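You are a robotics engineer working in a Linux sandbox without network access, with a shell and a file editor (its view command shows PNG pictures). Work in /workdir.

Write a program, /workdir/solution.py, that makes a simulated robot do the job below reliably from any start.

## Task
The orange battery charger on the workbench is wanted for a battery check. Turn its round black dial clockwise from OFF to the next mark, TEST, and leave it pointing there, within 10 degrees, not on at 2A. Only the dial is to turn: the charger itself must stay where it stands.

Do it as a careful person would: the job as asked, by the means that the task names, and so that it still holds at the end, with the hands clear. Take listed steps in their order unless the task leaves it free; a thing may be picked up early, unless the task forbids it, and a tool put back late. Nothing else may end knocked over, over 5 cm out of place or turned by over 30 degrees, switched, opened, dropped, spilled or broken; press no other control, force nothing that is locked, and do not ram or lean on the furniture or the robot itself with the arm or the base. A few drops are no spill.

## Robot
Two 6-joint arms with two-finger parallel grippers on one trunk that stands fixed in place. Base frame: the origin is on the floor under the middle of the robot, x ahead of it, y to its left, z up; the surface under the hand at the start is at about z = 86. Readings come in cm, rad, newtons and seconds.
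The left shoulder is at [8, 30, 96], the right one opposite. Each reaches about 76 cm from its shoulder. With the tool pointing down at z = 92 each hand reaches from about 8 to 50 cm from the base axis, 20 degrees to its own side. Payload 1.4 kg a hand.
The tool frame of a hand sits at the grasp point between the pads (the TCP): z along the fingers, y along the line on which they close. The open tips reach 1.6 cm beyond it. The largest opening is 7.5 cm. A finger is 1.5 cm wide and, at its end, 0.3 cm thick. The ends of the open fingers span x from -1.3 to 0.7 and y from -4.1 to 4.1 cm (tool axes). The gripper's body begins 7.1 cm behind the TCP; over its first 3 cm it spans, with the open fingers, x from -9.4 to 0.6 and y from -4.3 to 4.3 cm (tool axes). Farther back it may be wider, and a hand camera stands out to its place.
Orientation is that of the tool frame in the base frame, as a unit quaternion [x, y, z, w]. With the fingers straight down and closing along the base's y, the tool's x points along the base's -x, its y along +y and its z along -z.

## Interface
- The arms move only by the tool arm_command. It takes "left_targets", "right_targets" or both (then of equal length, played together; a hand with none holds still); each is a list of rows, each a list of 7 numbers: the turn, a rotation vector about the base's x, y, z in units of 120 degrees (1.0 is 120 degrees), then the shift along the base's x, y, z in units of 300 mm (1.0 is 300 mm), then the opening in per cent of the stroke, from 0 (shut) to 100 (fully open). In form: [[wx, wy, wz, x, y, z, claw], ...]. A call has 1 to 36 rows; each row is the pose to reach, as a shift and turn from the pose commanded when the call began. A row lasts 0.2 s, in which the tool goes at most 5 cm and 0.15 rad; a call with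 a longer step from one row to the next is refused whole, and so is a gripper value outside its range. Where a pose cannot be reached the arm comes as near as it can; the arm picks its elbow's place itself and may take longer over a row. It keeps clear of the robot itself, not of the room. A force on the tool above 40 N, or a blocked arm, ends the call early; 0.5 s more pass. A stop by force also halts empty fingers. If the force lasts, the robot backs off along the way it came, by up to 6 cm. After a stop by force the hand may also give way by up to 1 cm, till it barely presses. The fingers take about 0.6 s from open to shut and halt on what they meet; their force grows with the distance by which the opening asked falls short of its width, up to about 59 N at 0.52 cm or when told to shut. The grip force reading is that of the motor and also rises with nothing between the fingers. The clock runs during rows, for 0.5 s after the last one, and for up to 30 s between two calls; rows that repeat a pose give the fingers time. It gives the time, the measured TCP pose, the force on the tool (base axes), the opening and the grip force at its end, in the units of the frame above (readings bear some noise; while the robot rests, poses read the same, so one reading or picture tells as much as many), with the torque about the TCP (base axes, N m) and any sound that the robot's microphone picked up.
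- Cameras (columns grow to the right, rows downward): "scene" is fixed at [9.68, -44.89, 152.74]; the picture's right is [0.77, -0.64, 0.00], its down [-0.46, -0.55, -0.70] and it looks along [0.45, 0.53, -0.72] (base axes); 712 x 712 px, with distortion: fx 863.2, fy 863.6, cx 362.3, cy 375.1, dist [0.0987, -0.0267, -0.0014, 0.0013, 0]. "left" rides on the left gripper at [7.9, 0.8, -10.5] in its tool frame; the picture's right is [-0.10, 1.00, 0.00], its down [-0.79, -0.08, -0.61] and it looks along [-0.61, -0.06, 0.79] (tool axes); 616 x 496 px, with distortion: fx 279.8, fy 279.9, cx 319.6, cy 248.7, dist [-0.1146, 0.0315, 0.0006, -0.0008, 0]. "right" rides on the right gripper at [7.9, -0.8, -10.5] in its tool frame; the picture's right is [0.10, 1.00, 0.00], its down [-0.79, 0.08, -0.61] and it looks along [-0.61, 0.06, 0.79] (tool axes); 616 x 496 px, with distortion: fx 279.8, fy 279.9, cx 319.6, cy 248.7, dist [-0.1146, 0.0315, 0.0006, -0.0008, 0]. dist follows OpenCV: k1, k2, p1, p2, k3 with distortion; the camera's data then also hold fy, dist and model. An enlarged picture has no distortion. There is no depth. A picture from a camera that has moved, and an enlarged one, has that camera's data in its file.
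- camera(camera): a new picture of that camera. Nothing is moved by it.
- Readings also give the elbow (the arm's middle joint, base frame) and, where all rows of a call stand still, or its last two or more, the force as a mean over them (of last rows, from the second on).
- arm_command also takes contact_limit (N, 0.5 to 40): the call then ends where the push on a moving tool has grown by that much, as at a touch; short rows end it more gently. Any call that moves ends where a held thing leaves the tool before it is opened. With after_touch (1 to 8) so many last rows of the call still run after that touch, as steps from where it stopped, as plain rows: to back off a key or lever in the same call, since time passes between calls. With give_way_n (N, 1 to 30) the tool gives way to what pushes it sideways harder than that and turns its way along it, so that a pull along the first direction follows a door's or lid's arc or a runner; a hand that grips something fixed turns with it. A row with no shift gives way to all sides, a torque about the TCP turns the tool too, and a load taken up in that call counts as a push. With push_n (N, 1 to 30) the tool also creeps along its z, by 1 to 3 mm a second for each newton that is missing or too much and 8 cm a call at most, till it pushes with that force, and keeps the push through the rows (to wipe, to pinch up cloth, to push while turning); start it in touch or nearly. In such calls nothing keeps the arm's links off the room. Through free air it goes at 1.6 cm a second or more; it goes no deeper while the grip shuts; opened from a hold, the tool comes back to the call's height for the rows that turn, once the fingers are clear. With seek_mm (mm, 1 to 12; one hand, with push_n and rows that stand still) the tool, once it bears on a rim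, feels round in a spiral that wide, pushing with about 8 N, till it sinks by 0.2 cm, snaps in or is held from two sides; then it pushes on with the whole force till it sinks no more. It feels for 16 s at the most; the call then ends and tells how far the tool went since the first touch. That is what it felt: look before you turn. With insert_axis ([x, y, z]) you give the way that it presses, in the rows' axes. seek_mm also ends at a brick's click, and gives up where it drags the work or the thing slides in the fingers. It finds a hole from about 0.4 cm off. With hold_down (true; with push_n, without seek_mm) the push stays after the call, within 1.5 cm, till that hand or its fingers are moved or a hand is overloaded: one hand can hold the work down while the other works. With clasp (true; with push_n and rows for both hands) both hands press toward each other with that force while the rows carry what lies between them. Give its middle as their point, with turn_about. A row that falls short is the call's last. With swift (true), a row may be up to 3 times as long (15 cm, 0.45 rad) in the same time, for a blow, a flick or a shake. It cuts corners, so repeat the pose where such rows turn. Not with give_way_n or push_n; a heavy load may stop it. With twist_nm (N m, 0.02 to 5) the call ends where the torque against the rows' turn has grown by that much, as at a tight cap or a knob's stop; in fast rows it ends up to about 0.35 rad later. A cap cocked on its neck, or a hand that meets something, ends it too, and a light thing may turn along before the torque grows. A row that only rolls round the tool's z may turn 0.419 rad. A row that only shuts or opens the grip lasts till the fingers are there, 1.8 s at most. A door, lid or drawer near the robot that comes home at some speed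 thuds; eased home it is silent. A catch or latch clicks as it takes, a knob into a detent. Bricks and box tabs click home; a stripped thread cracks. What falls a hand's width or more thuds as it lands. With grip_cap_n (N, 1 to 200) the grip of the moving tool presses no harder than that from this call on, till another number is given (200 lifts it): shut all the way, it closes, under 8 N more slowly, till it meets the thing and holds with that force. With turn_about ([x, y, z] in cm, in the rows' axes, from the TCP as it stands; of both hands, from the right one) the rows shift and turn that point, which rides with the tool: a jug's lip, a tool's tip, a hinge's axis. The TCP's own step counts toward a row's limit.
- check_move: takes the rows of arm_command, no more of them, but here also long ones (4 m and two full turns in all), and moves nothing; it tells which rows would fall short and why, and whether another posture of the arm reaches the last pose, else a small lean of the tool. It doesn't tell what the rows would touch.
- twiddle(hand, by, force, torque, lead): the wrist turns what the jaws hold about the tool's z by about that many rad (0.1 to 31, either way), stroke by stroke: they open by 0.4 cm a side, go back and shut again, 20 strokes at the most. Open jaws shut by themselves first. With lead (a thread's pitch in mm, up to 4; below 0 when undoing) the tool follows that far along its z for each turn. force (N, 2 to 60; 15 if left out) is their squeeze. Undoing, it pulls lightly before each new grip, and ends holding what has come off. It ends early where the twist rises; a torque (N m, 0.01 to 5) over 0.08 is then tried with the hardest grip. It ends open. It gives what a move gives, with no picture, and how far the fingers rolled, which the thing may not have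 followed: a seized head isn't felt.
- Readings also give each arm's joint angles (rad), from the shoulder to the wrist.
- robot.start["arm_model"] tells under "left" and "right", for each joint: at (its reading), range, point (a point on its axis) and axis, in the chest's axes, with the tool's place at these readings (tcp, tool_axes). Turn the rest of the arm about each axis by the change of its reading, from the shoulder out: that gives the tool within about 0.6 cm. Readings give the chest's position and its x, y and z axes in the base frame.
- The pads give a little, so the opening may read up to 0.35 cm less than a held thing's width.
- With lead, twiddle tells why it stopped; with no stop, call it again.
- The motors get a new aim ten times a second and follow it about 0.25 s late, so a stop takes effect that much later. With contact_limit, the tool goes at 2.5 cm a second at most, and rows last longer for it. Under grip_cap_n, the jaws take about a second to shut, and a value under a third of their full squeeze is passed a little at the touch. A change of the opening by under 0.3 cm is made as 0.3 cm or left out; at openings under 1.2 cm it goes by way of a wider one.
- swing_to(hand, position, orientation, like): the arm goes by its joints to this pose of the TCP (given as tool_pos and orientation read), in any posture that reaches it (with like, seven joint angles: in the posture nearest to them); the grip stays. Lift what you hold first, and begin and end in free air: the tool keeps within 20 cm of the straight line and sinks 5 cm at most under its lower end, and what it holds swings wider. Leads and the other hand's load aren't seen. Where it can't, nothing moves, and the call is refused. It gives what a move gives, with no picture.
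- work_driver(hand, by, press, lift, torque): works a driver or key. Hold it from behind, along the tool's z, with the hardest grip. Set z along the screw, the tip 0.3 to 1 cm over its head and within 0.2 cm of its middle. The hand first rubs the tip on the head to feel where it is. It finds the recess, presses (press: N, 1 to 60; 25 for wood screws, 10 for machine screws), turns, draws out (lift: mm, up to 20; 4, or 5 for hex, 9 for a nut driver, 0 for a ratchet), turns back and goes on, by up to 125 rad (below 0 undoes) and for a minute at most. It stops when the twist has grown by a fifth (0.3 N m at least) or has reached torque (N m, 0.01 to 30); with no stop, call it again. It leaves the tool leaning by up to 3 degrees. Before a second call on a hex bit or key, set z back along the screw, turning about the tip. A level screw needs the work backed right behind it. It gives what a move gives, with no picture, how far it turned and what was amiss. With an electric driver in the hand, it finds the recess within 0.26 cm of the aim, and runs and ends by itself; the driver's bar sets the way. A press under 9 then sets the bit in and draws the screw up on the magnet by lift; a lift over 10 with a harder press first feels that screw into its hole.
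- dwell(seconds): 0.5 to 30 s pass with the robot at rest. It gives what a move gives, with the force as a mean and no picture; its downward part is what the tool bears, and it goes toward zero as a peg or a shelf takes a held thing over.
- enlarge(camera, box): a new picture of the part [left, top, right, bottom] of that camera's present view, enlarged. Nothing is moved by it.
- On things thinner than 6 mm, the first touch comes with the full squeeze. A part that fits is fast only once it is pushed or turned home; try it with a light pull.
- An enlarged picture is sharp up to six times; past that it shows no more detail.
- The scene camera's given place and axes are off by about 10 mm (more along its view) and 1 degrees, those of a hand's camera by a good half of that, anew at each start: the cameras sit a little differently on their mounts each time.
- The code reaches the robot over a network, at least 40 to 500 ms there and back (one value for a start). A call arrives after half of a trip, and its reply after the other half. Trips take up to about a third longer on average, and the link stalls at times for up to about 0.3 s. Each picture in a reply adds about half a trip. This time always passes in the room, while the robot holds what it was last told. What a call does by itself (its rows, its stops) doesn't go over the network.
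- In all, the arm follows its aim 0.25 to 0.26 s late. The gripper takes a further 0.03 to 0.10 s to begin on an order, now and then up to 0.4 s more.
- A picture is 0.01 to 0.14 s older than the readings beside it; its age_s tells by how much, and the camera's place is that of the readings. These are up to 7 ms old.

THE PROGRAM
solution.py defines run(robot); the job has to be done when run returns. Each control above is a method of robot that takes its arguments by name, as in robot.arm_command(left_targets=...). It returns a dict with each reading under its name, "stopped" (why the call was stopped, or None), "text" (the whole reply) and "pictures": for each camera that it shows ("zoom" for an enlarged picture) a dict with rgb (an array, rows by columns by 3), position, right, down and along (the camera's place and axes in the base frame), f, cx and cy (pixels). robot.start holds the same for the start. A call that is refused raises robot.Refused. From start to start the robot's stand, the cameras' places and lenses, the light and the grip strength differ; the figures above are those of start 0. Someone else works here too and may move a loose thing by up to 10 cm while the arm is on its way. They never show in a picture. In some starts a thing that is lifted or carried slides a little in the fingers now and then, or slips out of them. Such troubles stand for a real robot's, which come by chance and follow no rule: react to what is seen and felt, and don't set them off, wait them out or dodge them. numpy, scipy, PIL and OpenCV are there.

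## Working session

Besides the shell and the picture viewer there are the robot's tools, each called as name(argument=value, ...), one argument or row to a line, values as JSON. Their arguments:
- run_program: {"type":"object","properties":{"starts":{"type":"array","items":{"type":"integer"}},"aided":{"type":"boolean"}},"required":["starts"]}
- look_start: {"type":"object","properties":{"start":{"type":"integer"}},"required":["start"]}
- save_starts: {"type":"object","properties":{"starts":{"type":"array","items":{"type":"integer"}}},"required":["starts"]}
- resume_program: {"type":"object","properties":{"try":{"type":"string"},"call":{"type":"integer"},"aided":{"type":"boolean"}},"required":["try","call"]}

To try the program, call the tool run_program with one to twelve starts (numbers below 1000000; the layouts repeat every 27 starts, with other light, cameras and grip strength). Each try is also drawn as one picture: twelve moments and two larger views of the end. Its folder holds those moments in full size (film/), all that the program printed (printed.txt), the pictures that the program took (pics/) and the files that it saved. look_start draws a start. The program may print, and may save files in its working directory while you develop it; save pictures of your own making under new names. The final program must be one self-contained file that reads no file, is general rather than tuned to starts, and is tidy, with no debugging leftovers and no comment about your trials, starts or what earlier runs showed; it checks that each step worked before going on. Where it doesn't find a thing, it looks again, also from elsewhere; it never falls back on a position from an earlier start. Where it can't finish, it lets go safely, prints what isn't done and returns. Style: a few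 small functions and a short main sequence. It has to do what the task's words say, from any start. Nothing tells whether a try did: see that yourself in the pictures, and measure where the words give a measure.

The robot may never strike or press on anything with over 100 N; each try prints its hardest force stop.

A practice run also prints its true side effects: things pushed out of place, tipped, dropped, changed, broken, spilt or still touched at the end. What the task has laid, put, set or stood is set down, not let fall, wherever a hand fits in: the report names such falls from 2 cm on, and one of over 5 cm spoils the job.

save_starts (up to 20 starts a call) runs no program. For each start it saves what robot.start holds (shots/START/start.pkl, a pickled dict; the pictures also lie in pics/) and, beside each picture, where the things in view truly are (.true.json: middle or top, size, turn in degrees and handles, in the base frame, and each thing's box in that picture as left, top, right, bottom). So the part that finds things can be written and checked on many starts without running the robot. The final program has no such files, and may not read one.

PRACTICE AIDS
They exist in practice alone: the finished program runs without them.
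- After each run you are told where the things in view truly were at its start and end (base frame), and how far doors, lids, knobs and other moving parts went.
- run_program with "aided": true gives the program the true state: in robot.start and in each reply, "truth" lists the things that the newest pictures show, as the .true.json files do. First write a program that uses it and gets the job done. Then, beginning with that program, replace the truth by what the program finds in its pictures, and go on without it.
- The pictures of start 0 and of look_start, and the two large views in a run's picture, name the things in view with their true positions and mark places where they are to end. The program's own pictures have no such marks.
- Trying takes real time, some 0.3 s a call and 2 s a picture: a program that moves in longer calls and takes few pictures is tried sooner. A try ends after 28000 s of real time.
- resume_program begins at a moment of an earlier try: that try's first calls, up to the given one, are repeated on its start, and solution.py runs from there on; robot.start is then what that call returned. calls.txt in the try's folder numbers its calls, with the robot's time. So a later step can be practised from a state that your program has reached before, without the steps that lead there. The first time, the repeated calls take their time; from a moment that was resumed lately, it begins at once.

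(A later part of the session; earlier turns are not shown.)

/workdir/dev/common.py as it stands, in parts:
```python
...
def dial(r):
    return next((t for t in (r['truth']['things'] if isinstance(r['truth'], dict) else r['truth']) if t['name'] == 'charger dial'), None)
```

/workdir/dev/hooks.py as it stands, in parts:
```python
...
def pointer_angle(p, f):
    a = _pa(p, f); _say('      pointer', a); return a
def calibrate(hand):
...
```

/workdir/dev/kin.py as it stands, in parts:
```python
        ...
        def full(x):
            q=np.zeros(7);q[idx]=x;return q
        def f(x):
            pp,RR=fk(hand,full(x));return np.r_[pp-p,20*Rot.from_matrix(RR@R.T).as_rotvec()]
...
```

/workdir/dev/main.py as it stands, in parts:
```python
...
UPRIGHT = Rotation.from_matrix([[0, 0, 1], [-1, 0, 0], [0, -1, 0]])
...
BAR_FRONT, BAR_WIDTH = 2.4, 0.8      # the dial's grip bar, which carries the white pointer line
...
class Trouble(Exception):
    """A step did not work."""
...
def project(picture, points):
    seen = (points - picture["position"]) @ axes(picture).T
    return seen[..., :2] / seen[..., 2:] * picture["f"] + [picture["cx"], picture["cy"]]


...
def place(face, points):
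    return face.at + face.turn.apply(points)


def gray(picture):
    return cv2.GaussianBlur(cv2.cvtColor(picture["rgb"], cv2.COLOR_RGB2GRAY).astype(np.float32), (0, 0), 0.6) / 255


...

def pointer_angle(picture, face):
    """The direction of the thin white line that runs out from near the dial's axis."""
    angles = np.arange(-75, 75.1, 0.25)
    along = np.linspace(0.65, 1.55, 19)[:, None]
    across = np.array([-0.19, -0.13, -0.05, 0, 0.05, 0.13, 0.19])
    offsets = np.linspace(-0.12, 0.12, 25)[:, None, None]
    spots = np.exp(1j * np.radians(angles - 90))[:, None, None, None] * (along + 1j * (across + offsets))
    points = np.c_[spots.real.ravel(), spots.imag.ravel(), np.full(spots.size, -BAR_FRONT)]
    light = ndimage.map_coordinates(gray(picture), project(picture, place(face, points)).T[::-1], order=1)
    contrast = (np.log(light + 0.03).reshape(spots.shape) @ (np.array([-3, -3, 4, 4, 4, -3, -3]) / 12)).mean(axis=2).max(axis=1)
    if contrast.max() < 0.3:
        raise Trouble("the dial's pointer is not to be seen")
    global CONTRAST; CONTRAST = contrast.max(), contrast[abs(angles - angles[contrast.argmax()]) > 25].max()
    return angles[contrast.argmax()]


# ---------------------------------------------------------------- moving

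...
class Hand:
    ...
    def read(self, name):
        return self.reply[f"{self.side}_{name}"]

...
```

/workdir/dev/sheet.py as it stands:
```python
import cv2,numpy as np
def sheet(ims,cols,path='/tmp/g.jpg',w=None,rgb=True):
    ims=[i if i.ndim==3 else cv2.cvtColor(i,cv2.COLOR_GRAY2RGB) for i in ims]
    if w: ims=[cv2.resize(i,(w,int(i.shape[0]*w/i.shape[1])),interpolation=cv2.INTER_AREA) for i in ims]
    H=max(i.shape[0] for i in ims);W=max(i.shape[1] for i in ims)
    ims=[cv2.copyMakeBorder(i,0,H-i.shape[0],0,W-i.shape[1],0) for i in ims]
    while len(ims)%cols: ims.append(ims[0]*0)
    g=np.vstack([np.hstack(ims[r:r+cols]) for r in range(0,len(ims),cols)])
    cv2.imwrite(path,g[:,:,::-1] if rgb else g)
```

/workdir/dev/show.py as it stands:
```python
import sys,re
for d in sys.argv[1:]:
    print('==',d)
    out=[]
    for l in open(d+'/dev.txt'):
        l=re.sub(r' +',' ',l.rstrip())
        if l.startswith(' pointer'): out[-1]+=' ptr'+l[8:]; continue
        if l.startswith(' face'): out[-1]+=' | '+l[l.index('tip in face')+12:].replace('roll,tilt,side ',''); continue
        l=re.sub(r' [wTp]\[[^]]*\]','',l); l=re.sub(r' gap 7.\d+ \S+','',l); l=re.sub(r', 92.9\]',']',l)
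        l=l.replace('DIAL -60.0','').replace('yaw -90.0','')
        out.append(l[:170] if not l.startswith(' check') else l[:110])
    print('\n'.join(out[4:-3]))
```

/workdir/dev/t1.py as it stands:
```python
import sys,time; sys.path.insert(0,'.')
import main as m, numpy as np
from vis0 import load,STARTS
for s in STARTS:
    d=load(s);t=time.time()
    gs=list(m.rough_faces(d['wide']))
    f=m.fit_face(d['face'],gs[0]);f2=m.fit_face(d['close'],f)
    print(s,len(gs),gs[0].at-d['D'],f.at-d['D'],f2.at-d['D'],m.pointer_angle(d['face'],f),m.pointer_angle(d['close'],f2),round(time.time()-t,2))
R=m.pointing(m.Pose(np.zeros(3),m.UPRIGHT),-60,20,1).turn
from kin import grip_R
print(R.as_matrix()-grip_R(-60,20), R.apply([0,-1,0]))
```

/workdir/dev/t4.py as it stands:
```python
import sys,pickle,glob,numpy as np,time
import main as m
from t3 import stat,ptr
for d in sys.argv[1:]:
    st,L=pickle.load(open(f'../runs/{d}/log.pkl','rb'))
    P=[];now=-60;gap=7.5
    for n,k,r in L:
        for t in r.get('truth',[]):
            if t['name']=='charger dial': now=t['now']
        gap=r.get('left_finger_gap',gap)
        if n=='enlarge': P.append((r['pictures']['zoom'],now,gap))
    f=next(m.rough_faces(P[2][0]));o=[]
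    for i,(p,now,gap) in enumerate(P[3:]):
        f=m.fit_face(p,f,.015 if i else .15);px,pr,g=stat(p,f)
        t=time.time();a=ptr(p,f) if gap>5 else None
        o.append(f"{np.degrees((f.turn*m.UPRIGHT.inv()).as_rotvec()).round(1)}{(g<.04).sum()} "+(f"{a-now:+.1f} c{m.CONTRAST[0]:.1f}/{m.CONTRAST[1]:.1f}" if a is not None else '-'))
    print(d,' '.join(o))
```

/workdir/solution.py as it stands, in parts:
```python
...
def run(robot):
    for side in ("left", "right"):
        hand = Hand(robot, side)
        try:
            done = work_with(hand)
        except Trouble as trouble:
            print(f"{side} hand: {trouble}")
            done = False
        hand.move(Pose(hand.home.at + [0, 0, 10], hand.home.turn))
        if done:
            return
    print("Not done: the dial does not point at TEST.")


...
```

```bash
cd /workdir/dev; python - <<'E'
s=open('main.py').read()
a=s.index("def pointer_angle"); b=s.index("# ---------------------------------------------------------------- moving")
s=s[:a]+'''def pointer_angle(picture, face):
    """The direction of the thin white line that runs out from the dial's axis."""
    angles, offsets, along, across = np.ix_(np.arange(-80, 81), np.linspace(-0.2, 0.2, 21),
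                                            np.linspace(0.65, 1.55, 19), [-0.17, -0.04, 0.04, 0.17])
    spots = np.exp(1j * np.radians(angles - 90)) * (along + 1j * (offsets + across))
    points = np.c_[spots.real.ravel(), spots.imag.ravel(), np.full(spots.size, -BAR_FRONT)]
    light = ndimage.map_coordinates(gray(picture), project(picture, place(face, points)).T[::-1], order=1)
    contrast = (np.log(light + 0.03).reshape(spots.shape) @ [-0.5, 0.5, 0.5, -0.5]).mean(axis=2)
    if contrast.max() < 0.3:
        raise Trouble("the dial's pointer is not to be seen")
    global CONTRAST; CONTRAST = contrast.max(), contrast[abs(angles.ravel() - angles.ravel()[contrast.max(1).argmax()]) > 25].max()
    return np.average(angles.ravel(), weights=np.maximum(contrast - 0.85 * contrast.max(), 0).sum(axis=1))


'''+s[b:]
open('main.py','w').write(s)
s=open('t4.py').read()
s=s.replace('''f"{np.degrees((f.turn*m.UPRIGHT.inv()).as_rotvec()).round(1)}{(g<.04).sum()} "''','''f"| {(g<.04).sum()} "''')
open('t4.py','w').write(s)
E
time python t4.py 008_start{0,1,2,3} 007_start{0,2,3} 005_start2; sed -i 's/gs\[0\]);f2=m.fit_face(d\[.close.\],f)/gs[0],.15);f2=m.fit_face(d["close"],f,.015)/' t1.py; python t1.py | head -12
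```

```text
008_start0 | 55 +0.7 c1.0/0.0 | 17 +0.1 c2.1/0.2 | 24 -0.0 c1.9/0.3 | 20 +0.1 c1.3/0.1 | 13 -0.5 c1.2/0.1 | 13 +0.3 c1.2/0.1 | 14 +0.4 c1.2/0.1 | 25 - | 20 - | 25 -0.3 c1.7/0.1
008_start1 | 53 -0.7 c0.9/0.0 | 17 +0.4 c1.9/0.2 | 21 -0.3 c1.3/0.1 | 13 +0.2 c0.8/0.1 | 12 +1.6 c1.2/0.1 | 16 +0.1 c1.0/0.2 | 13 +0.5 c0.9/0.2 | 25 - | 21 - | 25 -0.2 c1.6/0.1
008_start2 | 55 -0.3 c1.1/0.1 | 24 -0.1 c2.0/0.2 | 24 -0.4 c1.4/0.1 | 15 -0.9 c1.0/0.1 | 28 - | 22 - | 23 +0.0 c1.7/0.0
008_start3 | 55 +0.6 c1.1/0.0 | 19 -0.2 c1.8/0.1 | 25 -0.0 c1.7/0.2 | 23 -0.1 c1.3/0.1 | 15 -0.4 c1.1/0.2 | 14 +0.4 c1.1/0.1 | 16 -0.3 c1.1/0.2 | 28 - | 23 - | 24 -0.0 c1.8/0.1
007_start0 | 55 +0.1 c1.0/0.0 | 15 +0.2 c2.2/0.2 | 17 -0.0 c2.2/0.3 | 17 -0.1 c1.9/0.2 | 14 +0.8 c1.7/0.1 | 13 +0.9 c1.7/0.1 | 16 +0.9 c1.7/0.1 | 13 +0.1 c1.7/0.1 | 12 +1.5 c1.7/0.1 | 13 +0.3 c1.7/0.1 | 12 +0.1 c1.9/0.1 | 12 +0.5 c2.0/0.2 | 12 +0.4 c1.7/0.1 | 25 - | 17 - | 18 - | 26 +0.0 c1.6/0.2
007_start2 | 55 -0.1 c1.1/0.1 | 24 -0.2 c2.1/0.3 | 14 -0.0 c1.7/0.1 | 14 -0.1 c1.7/0.1 | 19 -0.2 c1.6/0.1 | 14 -0.7 c1.2/0.1 | 14 +0.7 c0.9/0.2 | 14 +0.1 c0.9/0.2 | 18 -0.0 c1.3/0.1 | 16 -0.4 c1.2/0.2 | 13 -0.0 c0.9/0.2 | 16 -1.2 c0.8/0.1 | 13 -1.1 c0.8/0.2 | 14 -0.6 c1.0/0.2 | 29 - | 21 - | 26 +0.2 c1.7/0.1
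007_start3 | 55 +0.9 c1.0/0.0 | 19 -0.2 c2.0/0.2 | 18 +0.1 c2.1/0.2 | 15 +0.2 c1.9/0.2 | 20 -0.4 c1.3/0.1 | 15 +0.1 c1.6/0.1 | 15 +0.7 c1.5/0.1 | 28 - | 21 - | 19 - | 27 +0.3 c1.8/0.2
005_start2 | 55 -0.1 c1.1/0.1 | 24 +0.3 c2.0/0.2 | 15 +0.3 c1.6/0.1 | 15 -0.3 c1.6/0.1 | 18 -0.5 c1.5/0.1 | 16 -0.5 c1.2/0.1 | 13 -0.4 c0.9/0.2 | 14 +0.2 c1.0/0.2 | 30 - | 23 - | 29 -0.0 c1.5/0.1
0 3 [-2.724 -0.894  0.73 ] [-1.239 -1.195  1.087] [-1.395 -0.333  1.106] -59.39209671470129 -60.341751759021314 0.31
1 3 [-1.099 -1.327  0.553] [-0.498 -1.186  1.043] [-0.903 -0.081  1.159] -60.11954711685665 -60.006910120753965 0.33
2 5 [-0.083  0.51  -1.8  ] [ 1.047  0.243 -1.911] [ 1.703 -0.031 -1.374] -58.88018036415096 -60.302484543164326 0.39
3 4 [-0.161  0.217  1.96 ] [0.759 0.091 2.496] [-0.687 -0.478  1.779] -59.382890113228996 -59.91983803778408 0.38
4 3 [-1.657 -0.123 -1.827] [ 0.967  0.136 -2.138] [ 1.868  0.259 -1.325] -60.22604036069581 -59.81429458307497 0.39
5 3 [-1.176  0.023 -0.936] [ 0.419 -0.297 -0.629] [ 0.364 -0.595  0.221] -58.42990906284553 -59.856594187929346 0.42
7 5 [-0.111  0.215 -0.21 ] [ 0.511  0.29  -0.006] [ 0.519  0.253 -0.003] -60.24178321241708 -60.21110196560569 0.3
12 5 [-0.656  1.092 -1.931] [ 1.534  0.757 -1.852] [ 2.044  0.564 -1.328] -59.84769810401802 -59.8693765995268 0.41
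13 4 [-0.172 -0.008  0.944] [ 1.053 -0.212  1.354] [0.401 0.065 1.014] -59.50648280308718 -59.82762306587324 0.35
15 5 [-1.122  0.267  2.325] [-0.096  0.006  2.718] [-1.434  0.24   1.569] -59.37311829912311 -59.81421840673147 0.4
16 3 [-1.564  0.019 -0.832] [-0.584 -0.327 -0.976] [-0.072 -0.311 -0.345] -59.240265356528504 -60.02320501166972 0.36
22 3 [-0.043 -0.88  -0.406] [-0.013 -0.958  0.341] [0.073 0.209 0.014] -59.60954307185728 -59.95289768763674 0.31
real	0m9.126s
user	0m14.706s
sys	0m0.471s
```

```bash
cd /workdir/dev; cat > main.py <<'E'
"""Turn the battery charger's dial from OFF to TEST.

The charger's face is located by the letters printed on it, as seen by the hand's camera. That camera is
first calibrated on the fingertips, so every aim is measured relative to the fingers themselves.

Lengths are in cm. The face's frame has its origin on the dial's axis, x to the right, y down and z into
the charger. Dial angles are in degrees, clockwise from straight up.
"""
from collections import namedtuple

import cv2
import numpy as np
from scipy import ndimage
from scipy.optimize import least_squares
from scipy.spatial.transform import Rotation

Pose = namedtuple("Pose", "at turn")

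# Middles of the letters on the face.
PRINT = {
    "OFF": [(-4.31, -1.59), (-3.60, -1.65), (-2.91, -1.65)],
    "TEST": [(-2.33, -3.55), (-1.78, -3.46), (-1.09, -3.45), (-0.50, -3.55)],
    "2A": [(0.95, -3.43), (1.68, -3.41)],
    "10A": [(2.48, -1.55), (3.13, -1.59), (3.88, -1.56)],
    "HAZELVOLT 10": [(-13.40, -4.75), (-12.54, -4.71), (-11.76, -4.73), (-11.06, -4.74), (-10.36, -4.64),
                     (-9.60, -4.77), (-8.74, -4.74), (-8.04, -4.65), (-7.29, -4.86), (-6.28, -4.70),
                     (-5.63, -4.74)],
    "12 V lead-acid": [(-13.53, 2.08), (-12.87, 2.05), (-11.84, 2.01), (-10.95, 2.01), (-10.47, 2.12),
                       (-9.79, 2.16), (-9.08, 2.07), (-8.02, 2.16), (-7.41, 2.13), (-6.89, 2.13), (-6.34, 2.07)],
    "Clamps on before": [(-13.52, 3.89), (-13.01, 3.86), (-12.61, 3.98), (-11.95, 3.93), (-11.28, 4.01),
                         (-10.72, 3.96), (-9.93, 3.96), (-9.36, 3.93), (-8.57, 3.91), (-8.02, 3.95),
                         (-7.58, 3.84), (-7.15, 3.96), (-6.71, 3.91), (-6.27, 3.95)],
    "switching": [(-5.48, 3.96), (-4.88, 3.95), (-4.11, 3.91), (-3.71, 3.96), (-3.18, 3.89), (-2.34, 3.93),
                  (-1.76, 4.03)],
}
LETTERS = np.array([(x, y, 0.0) for word in PRINT.values() for x, y in word])
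ANCHOR_PAIRS = [(0, 11), (1, 9), (2, 10), (5, 11), (0, 8), (0, 54), (10, 53), (11, 54), (9, 49), (7, 21)]
FEWEST_LETTERS = 9
FACE_MIDDLE, FACE_AREA = np.array([-5.2, -0.4, 0.0]), 200.0
FACING_ROBOT = Rotation.from_matrix([[0, 0, 1], [-1, 0, 0], [0, -1, 0]])

TEST, TOLERANCE = -20.0, 4.0
BAR_FRONT, BAR_WIDTH = 2.4, 0.8      # the dial's grip bar, which carries the white pointer line
GRIP, HOVER = 1.65, 5.0              # distances of the fingertips from the face
RUN_UP = 12                          # degrees of roll that lead up to the grip
TILTS = {"left": (25, 21, 18), "right": (25, 21, 18, 16, 14)}

TIP = np.array([0.6, 0.0, 1.6])      # midway between the fingertips, in the tool frame
TIP_SPREAD = np.array([0.0, 3.95, 0.0])

# Where the hand looks for the charger: ahead, to its own side, height, and its heading toward that side.
VIEWS = [(48, 8, 104, 0), (42, 14, 106, -25), (42, 14, 106, 20), (44, 4, 110, 0)]


class Trouble(Exception):
    """A step did not work."""


class OutOfReach(Trouble):
    """This arm cannot do the job."""


# ---------------------------------------------------------------- seeing

def axes(picture):
    return np.array([picture["right"], picture["down"], picture["along"]])


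def project(picture, points):
    seen = (points - picture["position"]) @ axes(picture).T
    return seen[..., :2] / seen[..., 2:] * picture["f"] + [picture["cx"], picture["cy"]]


def rays(picture, pixels):
    """Directions through these pixels in the camera's axes, at unit depth."""
    return np.c_[(pixels - np.array([picture["cx"], picture["cy"]])) / picture["f"], np.ones(len(pixels))]


def place(pose, points):
    return pose.at + pose.turn.apply(points)


def gray(picture):
    light = cv2.cvtColor(picture["rgb"], cv2.COLOR_RGB2GRAY).astype(np.float32)
    return cv2.GaussianBlur(light, (0, 0), 0.6) / 255


def fingertip_pixels(pictures):
    """Tips of the two big shapes that are dark in all pictures, whatever lies behind them."""
    light = np.max([gray(p) / np.percentile(gray(p), 65) for p in pictures], axis=0)
    dark = ndimage.binary_opening(light < 0.52, np.ones((3, 3)))
    on_left = np.arange(dark.shape[1]) < dark.shape[1] / 2
    tips = []
    for half in (on_left, ~on_left):
        labels, count = ndimage.label(dark & half)
        if not count:
            raise Trouble("a fingertip is not in the picture")
        rows, columns = np.nonzero(labels == np.bincount(labels.ravel())[1:].argmax() + 1)
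        tips.append((columns[rows < rows.min() + 6].mean(), rows.min()))
    return np.array(tips)


def rough_faces(picture):
    """Guesses at the face: dark patches framed by orange, the largest first."""
    hue, saturation, value = cv2.split(cv2.cvtColor(picture["rgb"], cv2.COLOR_RGB2HSV))
    for least in (140, 175, 115):
        orange = ((hue > 6) & (hue < 28) & (saturation > least) & (value > 60)).astype(np.uint8)
        outlines, _ = cv2.findContours(cv2.dilate(orange, np.ones((5, 5))), cv2.RETR_EXTERNAL, cv2.CHAIN_APPROX_NONE)
        for hull in sorted(map(cv2.convexHull, outlines), key=cv2.contourArea, reverse=True)[:5]:
            inside = cv2.fillConvexPoly(np.zeros_like(orange), hull, 1) > 0
            rows, columns = np.nonzero(inside & (value < 100) & (orange == 0))
            if len(rows) > max(1200, 0.3 * inside.sum()):
                depth = picture["f"] * np.sqrt(FACE_AREA / len(rows))
                ray = rays(picture, np.array([[columns.mean(), rows.mean()]]))[0] @ axes(picture)
                yield Pose(picture["position"] + depth * ray - FACING_ROBOT.apply(FACE_MIDDLE), FACING_ROBOT)


def letter_pixels(picture, pixels_per_cm):
    """Middles of the letter-sized light marks on a dark ground."""
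    light = gray(picture) ** 2
    small, large = (np.ones((int(cm * pixels_per_cm / 2) * 2 + 1,) * 2, np.uint8) for cm in (0.5, 0.7))
    ground = cv2.morphologyEx(light, cv2.MORPH_OPEN, small)
    peak = cv2.dilate(light - ground, large)
    ink = (light - ground > 0.5 * peak) & (peak > ground + 0.03)
    _, _, stats, middles = cv2.connectedComponentsWithStats(ink.astype(np.uint8))
    area = stats[:, cv2.CC_STAT_AREA] / pixels_per_cm ** 2
    return middles[(area > 0.02) & (area < 0.6)]


def match_letters(picture, pixels, guess):
    """Distances from each mark to each letter, for the shift, scale and turn of the print that fits best."""
    model = LETTERS[:, :2] @ [1, 1j]
    best, best_score = np.full((1, len(model)), np.inf), 0
    for yaw in (0, -20, 20):
        into_face = (Rotation.from_euler("z", yaw, degrees=True) * guess.turn).inv()
        eye = into_face.apply(picture["position"] - guess.at)
        sights = into_face.apply(rays(picture, pixels) @ axes(picture))
        marks = (eye - sights * eye[2] / sights[:, 2:])[:, :2] @ [1, 1j]
        for i, j in ANCHOR_PAIRS:
            scales = (marks[:, None] - marks) / (model[i] - model[j])
            for a, b in np.argwhere((abs(scales) > 0.7) & (abs(scales) < 1.4) & (abs(np.angle(scales)) < 0.25)):
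                gaps = abs((marks[:, None] - marks[b]) / scales[a, b] + model[j] - model)
                score = np.exp(-(gaps.min(axis=0) / 0.12) ** 2).sum()
                if score > best_score:
                    best, best_score = gaps, score
    return best


def fit_face(picture, guess, askew):
    """The pose that lays the face's letters on those seen, or None. The guess may be so many rad askew."""
    pixels_per_cm = picture["f"] / abs((guess.at - picture["position"]) @ picture["along"])
    pixels = letter_pixels(picture, pixels_per_cm)
    if len(pixels) < FEWEST_LETTERS:
        return None

    def moved(change):
        return Pose(guess.at + change[:3], Rotation.from_rotvec(change[3:]) * guess.turn)

    def misses(change, letters, marks):
        return (project(picture, place(moved(change), letters)) - marks) / pixels_per_cm

    def misfit(change, letters, marks, gate):
        return np.r_[misses(change, letters, marks).ravel() * 3 / gate, change[3:] / askew]

    gaps, change = match_letters(picture, pixels, guess), np.zeros(6)
    for gate in (0.2, 0.2, 0.15, 0.1, 0.06, 0.06):
        found = gaps.min(axis=0) < gate
        if found.sum() < FEWEST_LETTERS:
            return None
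        pairs = LETTERS[found], pixels[gaps.argmin(axis=0)[found]]
        change = least_squares(misfit, change, args=(*pairs, gate), loss="soft_l1").x
        gaps = np.linalg.norm(misses(change, LETTERS, pixels[:, None]), axis=2)
    return moved(change) if np.count_nonzero(gaps.min(axis=0) < 0.04) >= FEWEST_LETTERS else None


def pointer_angle(picture, face):
    """The direction of the thin white line that runs out from the dial's axis."""
    angles, offsets, along, across = np.ix_(np.arange(-80, 81), np.linspace(-0.2, 0.2, 21),
                                            np.linspace(0.65, 1.55, 19), [-0.17, -0.04, 0.04, 0.17])
    spots = np.exp(1j * np.radians(angles - 90)) * (along + 1j * (offsets + across))
    points = np.c_[spots.real.ravel(), spots.imag.ravel(), np.full(spots.size, -BAR_FRONT)]
    light = ndimage.map_coordinates(gray(picture), project(picture, place(face, points)).T[::-1], order=1)
    contrast = (np.log(light + 0.03).reshape(spots.shape) @ [-0.5, 0.5, 0.5, -0.5]).mean(axis=2)
    if contrast.max() < 0.35:
        raise Trouble("the dial's pointer is not to be seen")
    return np.average(angles.ravel(), weights=np.maximum(contrast - 0.85 * contrast.max(), 0).sum(axis=1))


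# ---------------------------------------------------------------- moving

def pointing(face, angle, tilt, distance):
    """The hand's pose with its fingertips on the dial's axis and its jaws flat to the bar at this angle.

    The hand comes in tilted from the pointer's end, which keeps its camera clear of the bench.
    """
    turn = face.turn * Rotation.from_euler("ZY", [angle + 90, tilt], degrees=True)
    return Pose(place(face, [0, 0, -distance]), turn)


class Hand:
    """One arm with its gripper and camera. Its poses are those of the point between the fingertips."""

    def __init__(self, robot, side):
        self.robot, self.side, self.reply = robot, side, robot.start
        self.opening, self.camera_error = 100, np.zeros(3)
        self.home, self.home_picture = self.pose, robot.start["pictures"][side]
        self.outward = np.sign(self.home.at[1])
        self.picture_size = np.array(self.home_picture["rgb"].shape[1::-1])

    def read(self, name):
        return self.reply[f"{self.side}_{name}"]

    @property
    def pose(self):
        turn = Rotation.from_quat(self.read("orientation"))
        return Pose(self.read("tool_pos") + turn.apply(TIP), turn)

    def way_to(self, goal):
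        """The turn and the shift that lead to this pose."""
        now = self.pose
        return np.array([(goal.turn * now.turn.inv()).as_rotvec(), goal.at - now.at])

    def targets(self, ways):
        lever = self.pose.turn.apply(TIP)
        rows = [np.r_[turn / np.radians(120), (shift + lever - Rotation.from_rotvec(turn).apply(lever)) / 30,
                      self.opening].tolist() for turn, shift in ways]
        return {f"{self.side}_targets": rows}

    def move(self, *goals, speed=1.0):
        ways = [np.zeros((2, 3))]
        for way in map(self.way_to, goals):
            steps = (np.linalg.norm(way - ways[-1], axis=1) / [0.1, 2.5]).max() / speed
            ways.extend(np.linspace(ways[-1], way, min(int(steps) + 2, 36 // len(goals)))[1:])
        self.reply = self.robot.arm_command(**self.targets(ways[1:] + ways[-1:]))
        if self.reply["stopped"]:
            raise Trouble(f"the arm was stopped: {self.reply['stopped']}")

    def jaws(self, opening):
        self.opening = opening
        self.reply = self.robot.arm_command(**self.targets(np.zeros((3, 2, 3))), grip_cap_n=45)
        return self.read("finger_gap")

    def reaches(self, *goals):
        return "fall short" not in self.robot.check_move(**self.targets(map(self.way_to, goals)))["text"]

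    def picture(self, box):
        picture = self.robot.enlarge(camera=self.side, box=[int(edge) for edge in box])["pictures"]["zoom"]
        return {**picture, "position": picture["position"] + self.camera_error @ axes(picture)}

    def picture_of(self, point, radius):
        """An enlarged picture of what lies within this radius of the point."""
        now, camera, size = self.pose, self.home_picture, self.picture_size
        point = place(self.home, now.turn.inv().apply(point - now.at))
        middle = project(camera, point)
        half = camera["f"] * radius / abs((point - camera["position"]) @ camera["along"]) * size / size[0]
        return self.picture([*np.clip(middle - half, 0, size - 60), *np.clip(middle + half, 60, size)])


# ---------------------------------------------------------------- the steps

def calibrate(hand):
    """Lift the hand and find from the fingertips in its pictures where its camera really sits."""
    pictures = []
    for ahead, aside in ((-5, 0), (0, 0), (0, -6), (-6, -8)):
        hand.move(Pose(hand.home.at + [ahead, aside * hand.outward, 9], hand.home.turn))
        picture = hand.picture([190, 130, 450, 330])
        pictures.append(picture)
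        if len(pictures) < 2:
            continue
        expected = (place(hand.pose, [-TIP_SPREAD, TIP_SPREAD]) - picture["position"]) @ axes(picture).T
        seen = rays(picture, fingertip_pixels(pictures))
        fit = least_squares(lambda error: np.cross(expected - error, seen).ravel(), np.zeros(3))
        if np.linalg.norm(fit.x) < 3 and np.abs(fit.fun).max() < 0.25:
            hand.camera_error += fit.x
            return
    raise Trouble("the fingertips are not to be made out")


def find_face(hand):
    """Look for the charger from one view after another."""
    for x, y, z, heading in VIEWS:
        turn = Rotation.from_euler("z", hand.outward * heading, degrees=True) * FACING_ROBOT
        hand.move(pointing(Pose(np.array([x, hand.outward * y, z]), turn), 0, 30, 0))
        for guess in rough_faces(hand.picture([0, 0, *hand.picture_size])):
            face = fit_face(hand.picture_of(place(guess, FACE_MIDDLE), 15), guess, askew=0.15)
            if face:
                return face
    raise Trouble("the charger is not to be found")


def inspect(hand, face):
    """A close picture of the dial, and the face as that picture shows it."""
    picture = hand.picture_of(face.at, 8)
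    face = fit_face(picture, face, askew=0.015)
    if not face:
        raise Trouble("the charger's face is no longer where it was")
    return picture, face


def choose_tilt(hand, face, angle):
    """The steepest tilt at which the whole turn is in reach with some to spare."""
    for tilt in TILTS[hand.side]:
        if hand.reaches(*(pointing(face, a, tilt, GRIP - 0.6) for a in (angle, TEST + 3))):
            return tilt
    raise OutOfReach("the dial is out of reach")


def line_up(hand, face, angle, tilt):
    """Move and look again until the open jaws stand square on either side of the bar.

    Each move ends with a roll in the direction of the coming turn. That takes up the joints' friction
    the same way every time, so the hand lands where it is sent and later does not tug at the charger.
    """
    run_up = RUN_UP * np.sign(TEST - angle)
    for count in range(12):
        distance = GRIP if count else HOVER
        hand.move(*(pointing(face, a, tilt, distance) for a in (angle - run_up, angle)), speed=0.5)
        picture, face = inspect(hand, face)
        angle = pointer_angle(picture, face)
        turn, shift = hand.way_to(pointing(face, angle, tilt, GRIP))
        along, across, _ = hand.pose.turn.inv().apply(shift)
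        misses = np.abs([along, across, face.turn.inv().apply(shift)[2], np.linalg.norm(turn)])
        if (misses < np.array([0.3, 0.1, 0.15, 0.035]) * (1 + count / 8)).all():
            return face
    raise Trouble("the hand does not settle at the dial")


def grip_and_turn(hand, face):
    """Shut the jaws on the bar, roll them about the dial's axis until they lie toward TEST, and let go."""
    gap = hand.jaws(0)
    if abs(gap - BAR_WIDTH) > 0.5:
        raise Trouble(f"the jaws shut to {gap:.1f} cm, which is not the dial's bar")
    for _ in range(3):
        _, face = inspect(hand, face)
        across = (face.turn.inv() * hand.pose.turn).apply([0, -1, 0])
        left_to_go = TEST - np.degrees(np.arctan2(across[1], across[0]))
        if abs(left_to_go) < 3:
            break
        roll = Rotation.from_rotvec(face.turn.apply([0, 0, np.radians(left_to_go)]))
        hand.move(Pose(face.at + roll.apply(hand.pose.at - face.at), roll * hand.pose.turn), speed=0.4)
    if hand.jaws(100) < 5:
        raise Trouble("the jaws do not open")


def set_dial(hand):
    """One go at the dial. Returns the pointer's angle as seen with the fingers clear of it."""
    face = find_face(hand)
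    hand.move(pointing(face, -50, 21, 2 * HOVER))
    picture, face = inspect(hand, face)
    angle = pointer_angle(picture, face)
    if abs(angle - TEST) > TOLERANCE:
        face = line_up(hand, face, angle, choose_tilt(hand, face, angle))
        grip_and_turn(hand, face)
        hand.move(Pose(hand.pose.at + face.turn.apply([0, -2, GRIP - HOVER]), hand.pose.turn), speed=0.5)
        angle = pointer_angle(*inspect(hand, face))
    return angle


def park(hand):
    """Let go, draw the hand back and up, and bring it to rest above where it began."""
    try:
        hand.jaws(100)
        hand.move(Pose(place(hand.pose, [0, 0, -5]) + [0, 0, 2], hand.pose.turn), speed=0.5)
        hand.move(Pose(hand.home.at + [0, 0, 10], hand.home.turn))
    except (Trouble, hand.robot.Refused) as trouble:
        print(f"The {hand.side} hand is not parked: {trouble}.")


def work_with(hand):
    """Set the dial with this hand, beginning anew where a go fails. Tells whether it points at TEST."""
    for _ in range(3):
        try:
            calibrate(hand)
            miss = set_dial(hand) - TEST
            print(f"The pointer is {miss:+.1f} degrees from TEST.")
            if abs(miss) <= TOLERANCE:
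                return True
        except (Trouble, hand.robot.Refused) as trouble:
            print(f"With the {hand.side} hand, {trouble}.")
            if isinstance(trouble, OutOfReach):
                break
        finally:
            park(hand)
    return False


def run(robot):
    for side in ("left", "right"):
        if work_with(Hand(robot, side)):
            return
    print("Not done: the dial was not seen to point at TEST.")
E
sed -i 's/UPRIGHT/FACING_ROBOT/g' hooks.py t1.py t3.py t4.py
cd ..; (sed 's/for side in ("left", "right"):/for side in ("right",):/' dev/main.py; cat dev/hooks.py) > solution.py; python -c "import solution"; awk 'length>120' dev/main.py
```

```text
(no output)
```

run_program(
  starts=[0,6,4],
  aided=true,
)

```text
start 0: the program ran to its end; ended at 35 s after 26 calls; force stops 0; side effects: none; picture: runs/009_start0/film.png
truly, at the start (base frame, cm): charger dial middle [72.3, -5.1, 92.9], turned to -60.0 degrees (shut -60.0, open 60.0); black charger clamp middle [54.0, 23.6, 86.9], turned -90.0 degrees; red charger clamp middle [56.0, -18.4, 86.9], turned -90.0 degrees; black charger lead middle [65.2, 22.1, 86.4]; right workbench drawer middle [61.1, -40.5, 73.5], slid to 0.0 (shut 0.0, open 56.5); test pen key middle [68.5, 29.5, 88.0], slid to -0.0 (shut 0.0, open 0.2); brake fluid test pen middle [68.5, 23.4, 87.0], turned -90.0 degrees; yellow bolt tub middle [67.0, -43.0, 88.8], turned -90.0 degrees; relay tester key middle [70.8, 41.0, 89.0], slid to -0.0 (shut 0.0, open 0.2); middle workbench drawer middle [61.1, 10.0, 73.5], slid to 0.0 (shut 0.0, open 56.5); red charger lead middle [68.8, -9.4, 86.4]; relay tester middle [74.0, 41.0, 87.9], turned -90.0 degrees; brass hose union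 middle [76.0, 19.1, 87.2], turned -90.0 degrees; fuse tester key middle [70.8, 53.0, 89.0], slid to -0.0 (shut 0.0, open 0.2); left workbench drawer middle [61.1, 60.5, 73.5], slid to 0.0 (shut 0.0, open 56.5); breather valve middle [80.0, 27.1, 87.2], turned -90.0 degrees
truly, at the end (base frame, cm): charger dial middle [72.3, -5.1, 92.9], turned to -19.6 degrees (shut -60.0, open 60.0); black charger clamp middle [54.0, 23.6, 86.9], turned -90.0 degrees; red charger clamp middle [56.0, -18.4, 86.9], turned -90.0 degrees; black charger lead middle [65.2, 22.1, 86.4]; test pen key middle [68.5, 29.5, 88.0], slid to -0.0 (shut 0.0, open 0.2); brake fluid test pen middle [68.5, 23.4, 87.0], turned -90.0 degrees; yellow bolt tub middle [67.0, -43.0, 88.8], turned -90.0 degrees; relay tester key middle [70.8, 41.0, 89.0], slid to -0.0 (shut 0.0, open 0.2); middle workbench drawer middle [61.1, 10.0, 73.5], slid to 0.0 (shut 0.0, open 56.5); relay tester middle [74.0, 41.0, 87.9], turned -90.0 degrees; brass hose union middle [76.0, 19.1, 87.2], turned -90.0 degrees; red charger lead middle [68.8, -9.4, 86.4]; fuse tester key middle [70.8, 53.0, 89.0], slid to -0.0 (shut 0.0, open 0.2); left workbench drawer middle [61.1, 60.5, 73.5], slid to 0.0 (shut 0.0, open 56.5); breather valve middle [80.0, 27.1, 87.2], turned -90.0 degrees; fuse tester middle [74.0, 53.0, 87.9], turned -90.0 degrees
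truly, parts that move: charger dial turns from -60 (shut) to 60 (open) degrees: -60 at the start, -60 to -19.5 on the way, -19.6 at the end; right workbench drawer slides from 0 (shut) to 565 (open) mm: 0 at the start, 0 to 0 on the way, 0 at the end; test pen key slides from 0 (shut) to 2 (open) mm: -0 at the start, -0 to -0 on the way, -0 at the end; relay tester key slides from 0 (shut) to 2 (open) mm: -0 at the start, -0 to -0 on the way, -0 at the end; middle workbench drawer slides from 0 (shut) to 565 (open) mm: 0 at the start, 0 to 0 on the way, 0 at the end; fuse tester key slides from 0 (shut) to 2 (open) mm: -0 at the start, -0 to -0 on the way, -0 at the end; left workbench drawer slides from 0 (shut) to 565 (open) mm: 0 at the start, 0 to 0 on the way, 0 at the end; bath start key slides from 0 (shut) to 2 (open) mm: -0 at the start, -0 to -0 on the way, -0 at the end
The pointer is +0.5 degrees from TEST.

start 6: the program ran to its end; ended at 50 s after 30 calls; force stops 0; side effects: none; picture: runs/009_start6/film.png
truly, at the start (base frame, cm): charger dial middle [72.3, -5.1, 92.9], turned to -60.0 degrees (shut -60.0, open 60.0); black charger clamp middle [54.0, 23.6, 86.9], turned -90.0 degrees; red charger clamp middle [56.0, -18.4, 86.9], turned -90.0 degrees; black charger lead middle [65.2, 22.1, 86.4]; right workbench drawer middle [61.1, -40.5, 73.5], slid to 0.0 (shut 0.0, open 56.5); test pen key middle [68.5, 29.5, 88.0], slid to -0.0 (shut 0.0, open 0.2); brake fluid test pen middle [68.5, 23.4, 87.0], turned -90.0 degrees; yellow bolt tub middle [67.0, -43.0, 88.8], turned -90.0 degrees; middle workbench drawer middle [61.1, 10.0, 73.5], slid to 0.0 (shut 0.0, open 56.5); bench vice jaw middle [35.5, -65.0, 93.0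], slid to 0.0 (shut 0.0, open 8.0); red charger lead middle [68.8, -9.4, 86.4]; bench vice screw bar middle [28.0, -65.0, 90.6], turned to 0.0 degrees (shut 0.0, open 200.0); brass hose union middle [76.0, 19.1, 87.2], turned -90.0 degrees; fuse tester key middle [70.8, 53.0, 89.0], slid to -0.0 (shut 0.0, open 0.2); left workbench drawer middle [61.1, 60.5, 73.5], slid to 0.0 (shut 0.0, open 56.5); breather valve middle [80.0, 27.1, 87.2], turned -90.0 degrees
truly, at the end (base frame, cm): charger dial middle [72.3, -5.1, 92.9], turned to -20.0 degrees (shut -60.0, open 60.0); black charger clamp middle [54.0, 23.6, 86.9], turned -90.0 degrees; red charger clamp middle [56.0, -18.4, 86.9], turned -90.0 degrees; black charger lead middle [65.2, 22.1, 86.4]; test pen key middle [68.5, 29.5, 88.0], slid to -0.0 (shut 0.0, open 0.2); brake fluid test pen middle [68.5, 23.4, 87.0], turned -90.0 degrees; yellow bolt tub middle [67.0, -43.0, 88.8], turned -90.0 degrees; middle workbench drawer middle [61.1, 10.0, 73.5], slid to 0.0 (shut 0.0, open 56.5); right workbench drawer middle [61.1, -40.5, 73.5], slid to 0.0 (shut 0.0, open 56.5); bench vice jaw middle [35.5, -65.0, 93.0], slid to 0.0 (shut 0.0, open 8.0); relay tester middle [74.0, 41.0, 87.9], turned -90.0 degrees; bench vice screw bar middle [28.0, -65.0, 90.6], turned to 0.0 degrees (shut 0.0, open 200.0); red charger lead middle [68.8, -9.4, 86.4]; brass hose union middle [76.0, 19.1, 87.2], turned -90.0 degrees; fuse tester key middle [70.8, 53.0, 89.0], slid to -0.0 (shut 0.0, open 0.2); left workbench drawer middle [61.1, 60.5, 73.5], slid to 0.0 (shut 0.0, open 56.5)
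truly, parts that move: charger dial turns from -60 (shut) to 60 (open) degrees: -60 at the start, -60 to -20 on the way, -20 at the end; right workbench drawer slides from 0 (shut) to 565 (open) mm: 0 at the start, 0 to 0 on the way, 0 at the end; test pen key slides from 0 (shut) to 2 (open) mm: -0 at the start, -0 to -0 on the way, -0 at the end; middle workbench drawer slides from 0 (shut) to 565 (open) mm: 0 at the start, 0 to 0 on the way, 0 at the end; bench vice jaw slides from 0 (shut) to 80 (open) mm: 0 at the start, 0 to 0 on the way, 0 at the end; bench vice screw bar turns from 0 (shut) to 200 (open) degrees: 0 at the start, 0 to 0 on the way, 0 at the end; fuse tester key slides from 0 (shut) to 2 (open) mm: -0 at the start, -0 to -0 on the way, -0 at the end; left workbench drawer slides from 0 (shut) to 565 (open) mm: 0 at the start, 0 to 0 on the way, 0 at the end
The pointer is -0.0 degrees from TEST.

start 4: the program ran to its end; ended at 18 s after 17 calls; force stops 0; side effects: none; picture: runs/009_start4/film.png
truly, at the start (base frame, cm): charger dial middle [67.3, 4.9, 92.9], turned to -60.0 degrees (shut -60.0, open 60.0); black charger clamp middle [49.0, 33.6, 86.9], turned -90.0 degrees; black charger lead middle [60.2, 32.1, 86.4]; right workbench drawer middle [56.1, -30.5, 73.5], slid to 0.0 (shut 0.0, open 56.5); yellow bolt tub middle [62.0, -33.0, 88.8], turned -90.0 degrees; brake fluid test pen middle [63.5, 33.4, 87.0], turned -90.0 degrees; red charger clamp middle [51.0, -8.4, 86.9], turned -90.0 degrees; middle workbench drawer middle [56.1, 20.0, 73.5], slid to 0.0 (shut 0.0, open 56.5); test pen key middle [63.5, 39.5, 88.0], slid to -0.0 (shut 0.0, open 0.2); bench vice jaw middle [30.5, -55.0, 93.0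], slid to 0.0 (shut 0.0, open 8.0); bench vice screw bar middle [23.0, -55.0, 90.6], turned to 0.0 degrees (shut 0.0, open 200.0); brass hose union middle [71.0, 29.1, 87.2], turned -90.0 degrees; relay tester key middle [65.8, 51.0, 89.0], slid to -0.0 (shut 0.0, open 0.2); blue wing bolt middle [65.7, -54.4, 87.1], turned -90.0 degrees; car battery middle [75.0, -33.0, 97.0], turned -90.0 degrees; breather valve middle [75.0, 37.1, 87.2], turned -90.0 degrees
truly, at the end (base frame, cm): charger dial middle [67.3, 4.9, 92.9], turned to -60.0 degrees (shut -60.0, open 60.0); black charger clamp middle [49.0, 33.6, 86.9], turned -90.0 degrees; black charger lead middle [60.2, 32.1, 86.4]; brake fluid test pen middle [63.5, 33.4, 87.0], turned -90.0 degrees; middle workbench drawer middle [56.1, 20.0, 73.5], slid to 0.0 (shut 0.0, open 56.5); yellow bolt tub middle [62.0, -33.0, 88.8], turned -90.0 degrees; test pen key middle [63.5, 39.5, 88.0], slid to -0.0 (shut 0.0, open 0.2); bench vice jaw middle [30.5, -55.0, 93.0], slid to 0.0 (shut 0.0, open 8.0); red charger clamp middle [51.0, -8.4, 86.9], turned -90.0 degrees; right workbench drawer middle [56.1, -30.5, 73.5], slid to 0.0 (shut 0.0, open 56.5); bench vice screw bar middle [23.0, -55.0, 90.6], turned to 0.0 degrees (shut 0.0, open 200.0); brass hose union middle [71.0, 29.1, 87.2], turned -90.0 degrees; relay tester key middle [65.8, 51.0, 89.0], slid to -0.0 (shut 0.0, open 0.2); car battery middle [75.0, -33.0, 97.0], turned -90.0 degrees; breather valve middle [75.0, 37.1, 87.2], turned -90.0 degrees; relay tester middle [69.0, 51.0, 87.9], turned -90.0 degrees
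truly, parts that move: charger dial turns from -60 (shut) to 60 (open) degrees: -60 at the start, -60 to -60 on the way, -60 at the end; right workbench drawer slides from 0 (shut) to 565 (open) mm: 0 at the start, 0 to 0 on the way, 0 at the end; middle workbench drawer slides from 0 (shut) to 565 (open) mm: 0 at the start, 0 to 0 on the way, 0 at the end; test pen key slides from 0 (shut) to 2 (open) mm: -0 at the start, -0 to -0 on the way, -0 at the end; bench vice jaw slides from 0 (shut) to 80 (open) mm: 0 at the start, 0 to 0 on the way, 0 at the end; bench vice screw bar turns from 0 (shut) to 200 (open) degrees: 0 at the start, 0 to 0 on the way, 0 at the end; relay tester key slides from 0 (shut) to 2 (open) mm: -0 at the start, -0 to -0 on the way, -0 at the end; fuse tester key slides from 0 (shut) to 2 (open) mm: -0 at the start, -0 to -0 on the way, -0 at the end
With the right hand, the dial is out of reach.
Not done: the dial was not seen to point at TEST.
```

```bash
cd /workdir; python dev/show.py runs/009_start{0,6}; grep -A1 -e check -e face runs/009_start4/dev.txt | cut -c1-200; grep -h camera runs/009*/dev.txt
```

```text
== runs/009_start0
9.4 r n11 d[ 15.52 4.25 -11.26] F[-4.7, -4.6, 1.7] q [0.681, 0.946, 1.206]  [73.2, -5.1]  | [-0.5 -0.09 -9.47] [-50.6 19.9 -0.2] ptr -59.96932659616965
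 check right hand would fall short: row 1, 2 (row 1: the arm is stretched; short by 2.6 cm and 0.052 rad; no c
 check right hand would fall short: row 1, 2 (row 1: the arm is stretched; short by 1.5 cm and 0.035 rad; anot
 check every row is in reach
13.1 r n14 d[ 4.44 -0.45 -0.21] F[2.7, 2.7, -1.5] q [0.637, 1.178, 0.929]  [73.2, -5.1]  | [-0.01 1.69 -4.82] [-61.1 17.9 -0.1] ptr -59.81048269715556
15.9 r n10 d[ 3.16 -0.05 1.74] F[0.6, 1.2, -2.7] q [0.604, 1.354, 0.497]  [73.2, -5.1]  | [ 0.03 0.05 -1.73] [-60. 18.3 -0.2] ptr -60.299039693117614
19.1 r n3 d[0. 0. 0.] F[-6.6, -3.4, 0.3] gap 0.9 43.3 q [0.606, 1.346, 0.504] DIAL -58.6 [73.2, -5.1]  | [-0.26 -0.04 -1.71] [-59.2 17.8 -0.5]
23.7 r n19 d[-0.01 -0.63 0.6 ] F[9.1, 5.6, -1.4] gap 0.9 43.4 q [0.527, 1.087, 0.803] heard: click DIAL -19.5 [73.2, -5.1]  | [-0.1 -0.18 -1.71] [-20.1 18.7 0.1]
26.2 r n3 d[0. 0. 0.] F[-0.3, -0.7, -0.5] q [0.529, 1.089, 0.805] DIAL -19.6 [73.2, -5.1] 
27.8 r n5 d[-3.38 0.05 1.96] F[6.8, 4.4, -0.5] q [0.555, 0.902, 1.059] DIAL -19.6 [73.2, -5.1]  | [ 0.47 -2.47 -4.98] [-20.3 19.1 0.4] ptr -19.46257110137144
== runs/009_start6
12.3 r n10 d[ 15.65 4.73 -10.67] F[-10.2, -9.5, 1.0] q [0.677, 0.96, 1.119]  [73.2, -5.1]  | [-0.57 -0.56 -9.42] [-51. 22.5 -0.3] ptr -59.96764606375978
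 check right hand would fall short: row 1, 2 (row 1: the arm is stretched; short by 2.9 cm and 0.052 rad; anot
 check right hand would fall short: row 1, 2 (row 1: the arm is stretched; short by 1.4 cm and 0.017 rad; anot
 check every row is in reach
17.6 r n14 d[ 4.35 -0.58 -0.61] F[5.1, 3.8, -1.1] q [0.635, 1.173, 0.913]  [73.2, -5.1]  | [-0.41 1.09 -4.84] [-60.9 19.4 0. ] ptr -60.101298283841196
21.0 r n10 d[ 3.09 -0.59 1.22] F[-1.9, -0.7, -0.7] q [0.593, 1.281, 0.658]  [73.2, -5.1]  | [ 0.19 -0.07 -1.81] [-60.2 18.1 0. ] ptr -60.660297118668474
24.8 r n11 d[ 0.17 0.2 -0.05] F[3.8, 3.3, -1.1] q [0.595, 1.307, 0.621]  [73.2, -5.1]  | [ 0.04 0.38 -1.73] [-60.8 18.1 -0.4] ptr -59.92746676317548
28.2 r n10 d[ 0.05 -0. 0.39] F[1.4, 1.5, -1.2] q [0.595, 1.306, 0.609]  [73.2, -5.1]  | [-0.08 -0.03 -1.75] [-60.2 18. -0. ] ptr -60.489944660145994
32.1 r n3 d[0. 0. 0.] F[0.8, 1.0, 0.1] gap 0.88 37.2 q [0.593, 1.304, 0.609] DIAL -59.8 [73.2, -5.1]  | [-0.13 -0.01 -1.63] [-60. 17.8 -0.5]
37.4 r n19 d[-0.04 -0.64 0.48] F[7.6, 4.8, -0.9] gap 0.88 37.4 q [0.515, 1.035, 0.942] heard: click DIAL -20.0 [73.2, -5.1]  | [-0.01 -0.15 -1.64] [-19.9 17. -0.3]
40.0 r n3 d[0. 0. 0.] F[3.2, 1.1, -0.6] q [0.513, 1.031, 0.942] DIAL -20.0 [73.2, -5.1] 
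41.9 r n5 d[-3.46 -0.15 1.79] F[6.8, 4.0, -0.2] q [0.536, 0.857, 1.192] DIAL -20.0 [73.2, -5.1]  | [ 0.93 -1.96 -4.85] [-20.2 17.7 -0.4] ptr -20.0073408022062
      face [68.06  4.86 93.59] [ 1.7 -0.5 -2. ] tip in face [ 0.3   0.04 -8.57] roll,tilt,side [-50.4  21.5  -0.1]
      pointer -59.707308778454404
   check right hand would fall short: row 1, 2 (row 1: the arm is stretched; short by 6.7 cm and 0.157 rad; no clear posture reaches the last pose from here; i
   check right hand would fall short: row 1, 2 (row 1: the arm is stretched; short by 6.2 cm and 0.14 rad; no clear posture reaches the last pose from here; it
   check right hand would fall short: row 1, 2 (row 1: the arm is stretched; short by 5.6 cm and 0.122 rad; another posture of the arm reaches the last pose)
   check right hand would fall short: row 1, 2 (row 1: the arm is stretched; short by 4.9 cm and 0.122 rad; another posture of the arm reaches the last pose)
   check right hand would fall short: row 1, 2 (row 1: the arm is stretched; short by 3.7 cm and 0.105 rad; another posture of the arm reaches the last pose)
11.7 r n3 d[0. 0. 0.] w[0. 0. 0.] p[58.24, 5.76, 94.22] F[-4.3, -6.6, 0.5] T[0.06, 0.03, 0.06] gap 7.5 0.0 q [0.85, 1.229, 0.588]   DIAL -60.0 [68.2, 4.9, 92.9] yaw -90.0
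      camera error [-0.02 -0.04 -0.67]
      camera error [ 0.05  0.04 -0.29]
      camera error [ 0.05  0.01 -0.38]
```

View /workdir/runs/009_start6/film.png

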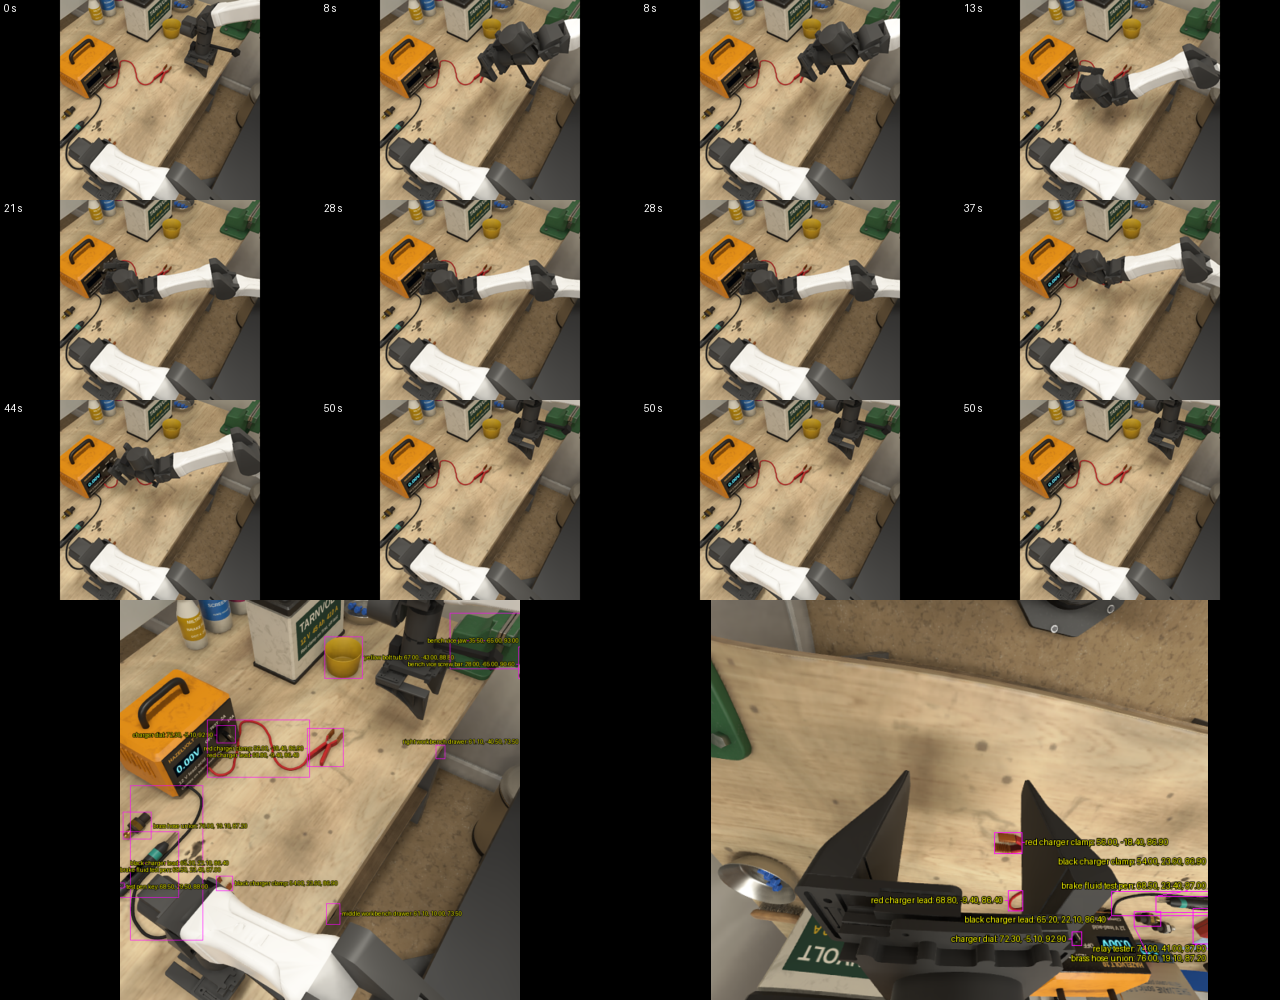

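```bash
cd /workdir; sed -i "s/_say('      pointer', a)/_say('      pointer', round(a, 1))/" dev/hooks.py; cat dev/main.py dev/hooks.py > solution.py; python -c "import solution"
```

```text
(no output)
```

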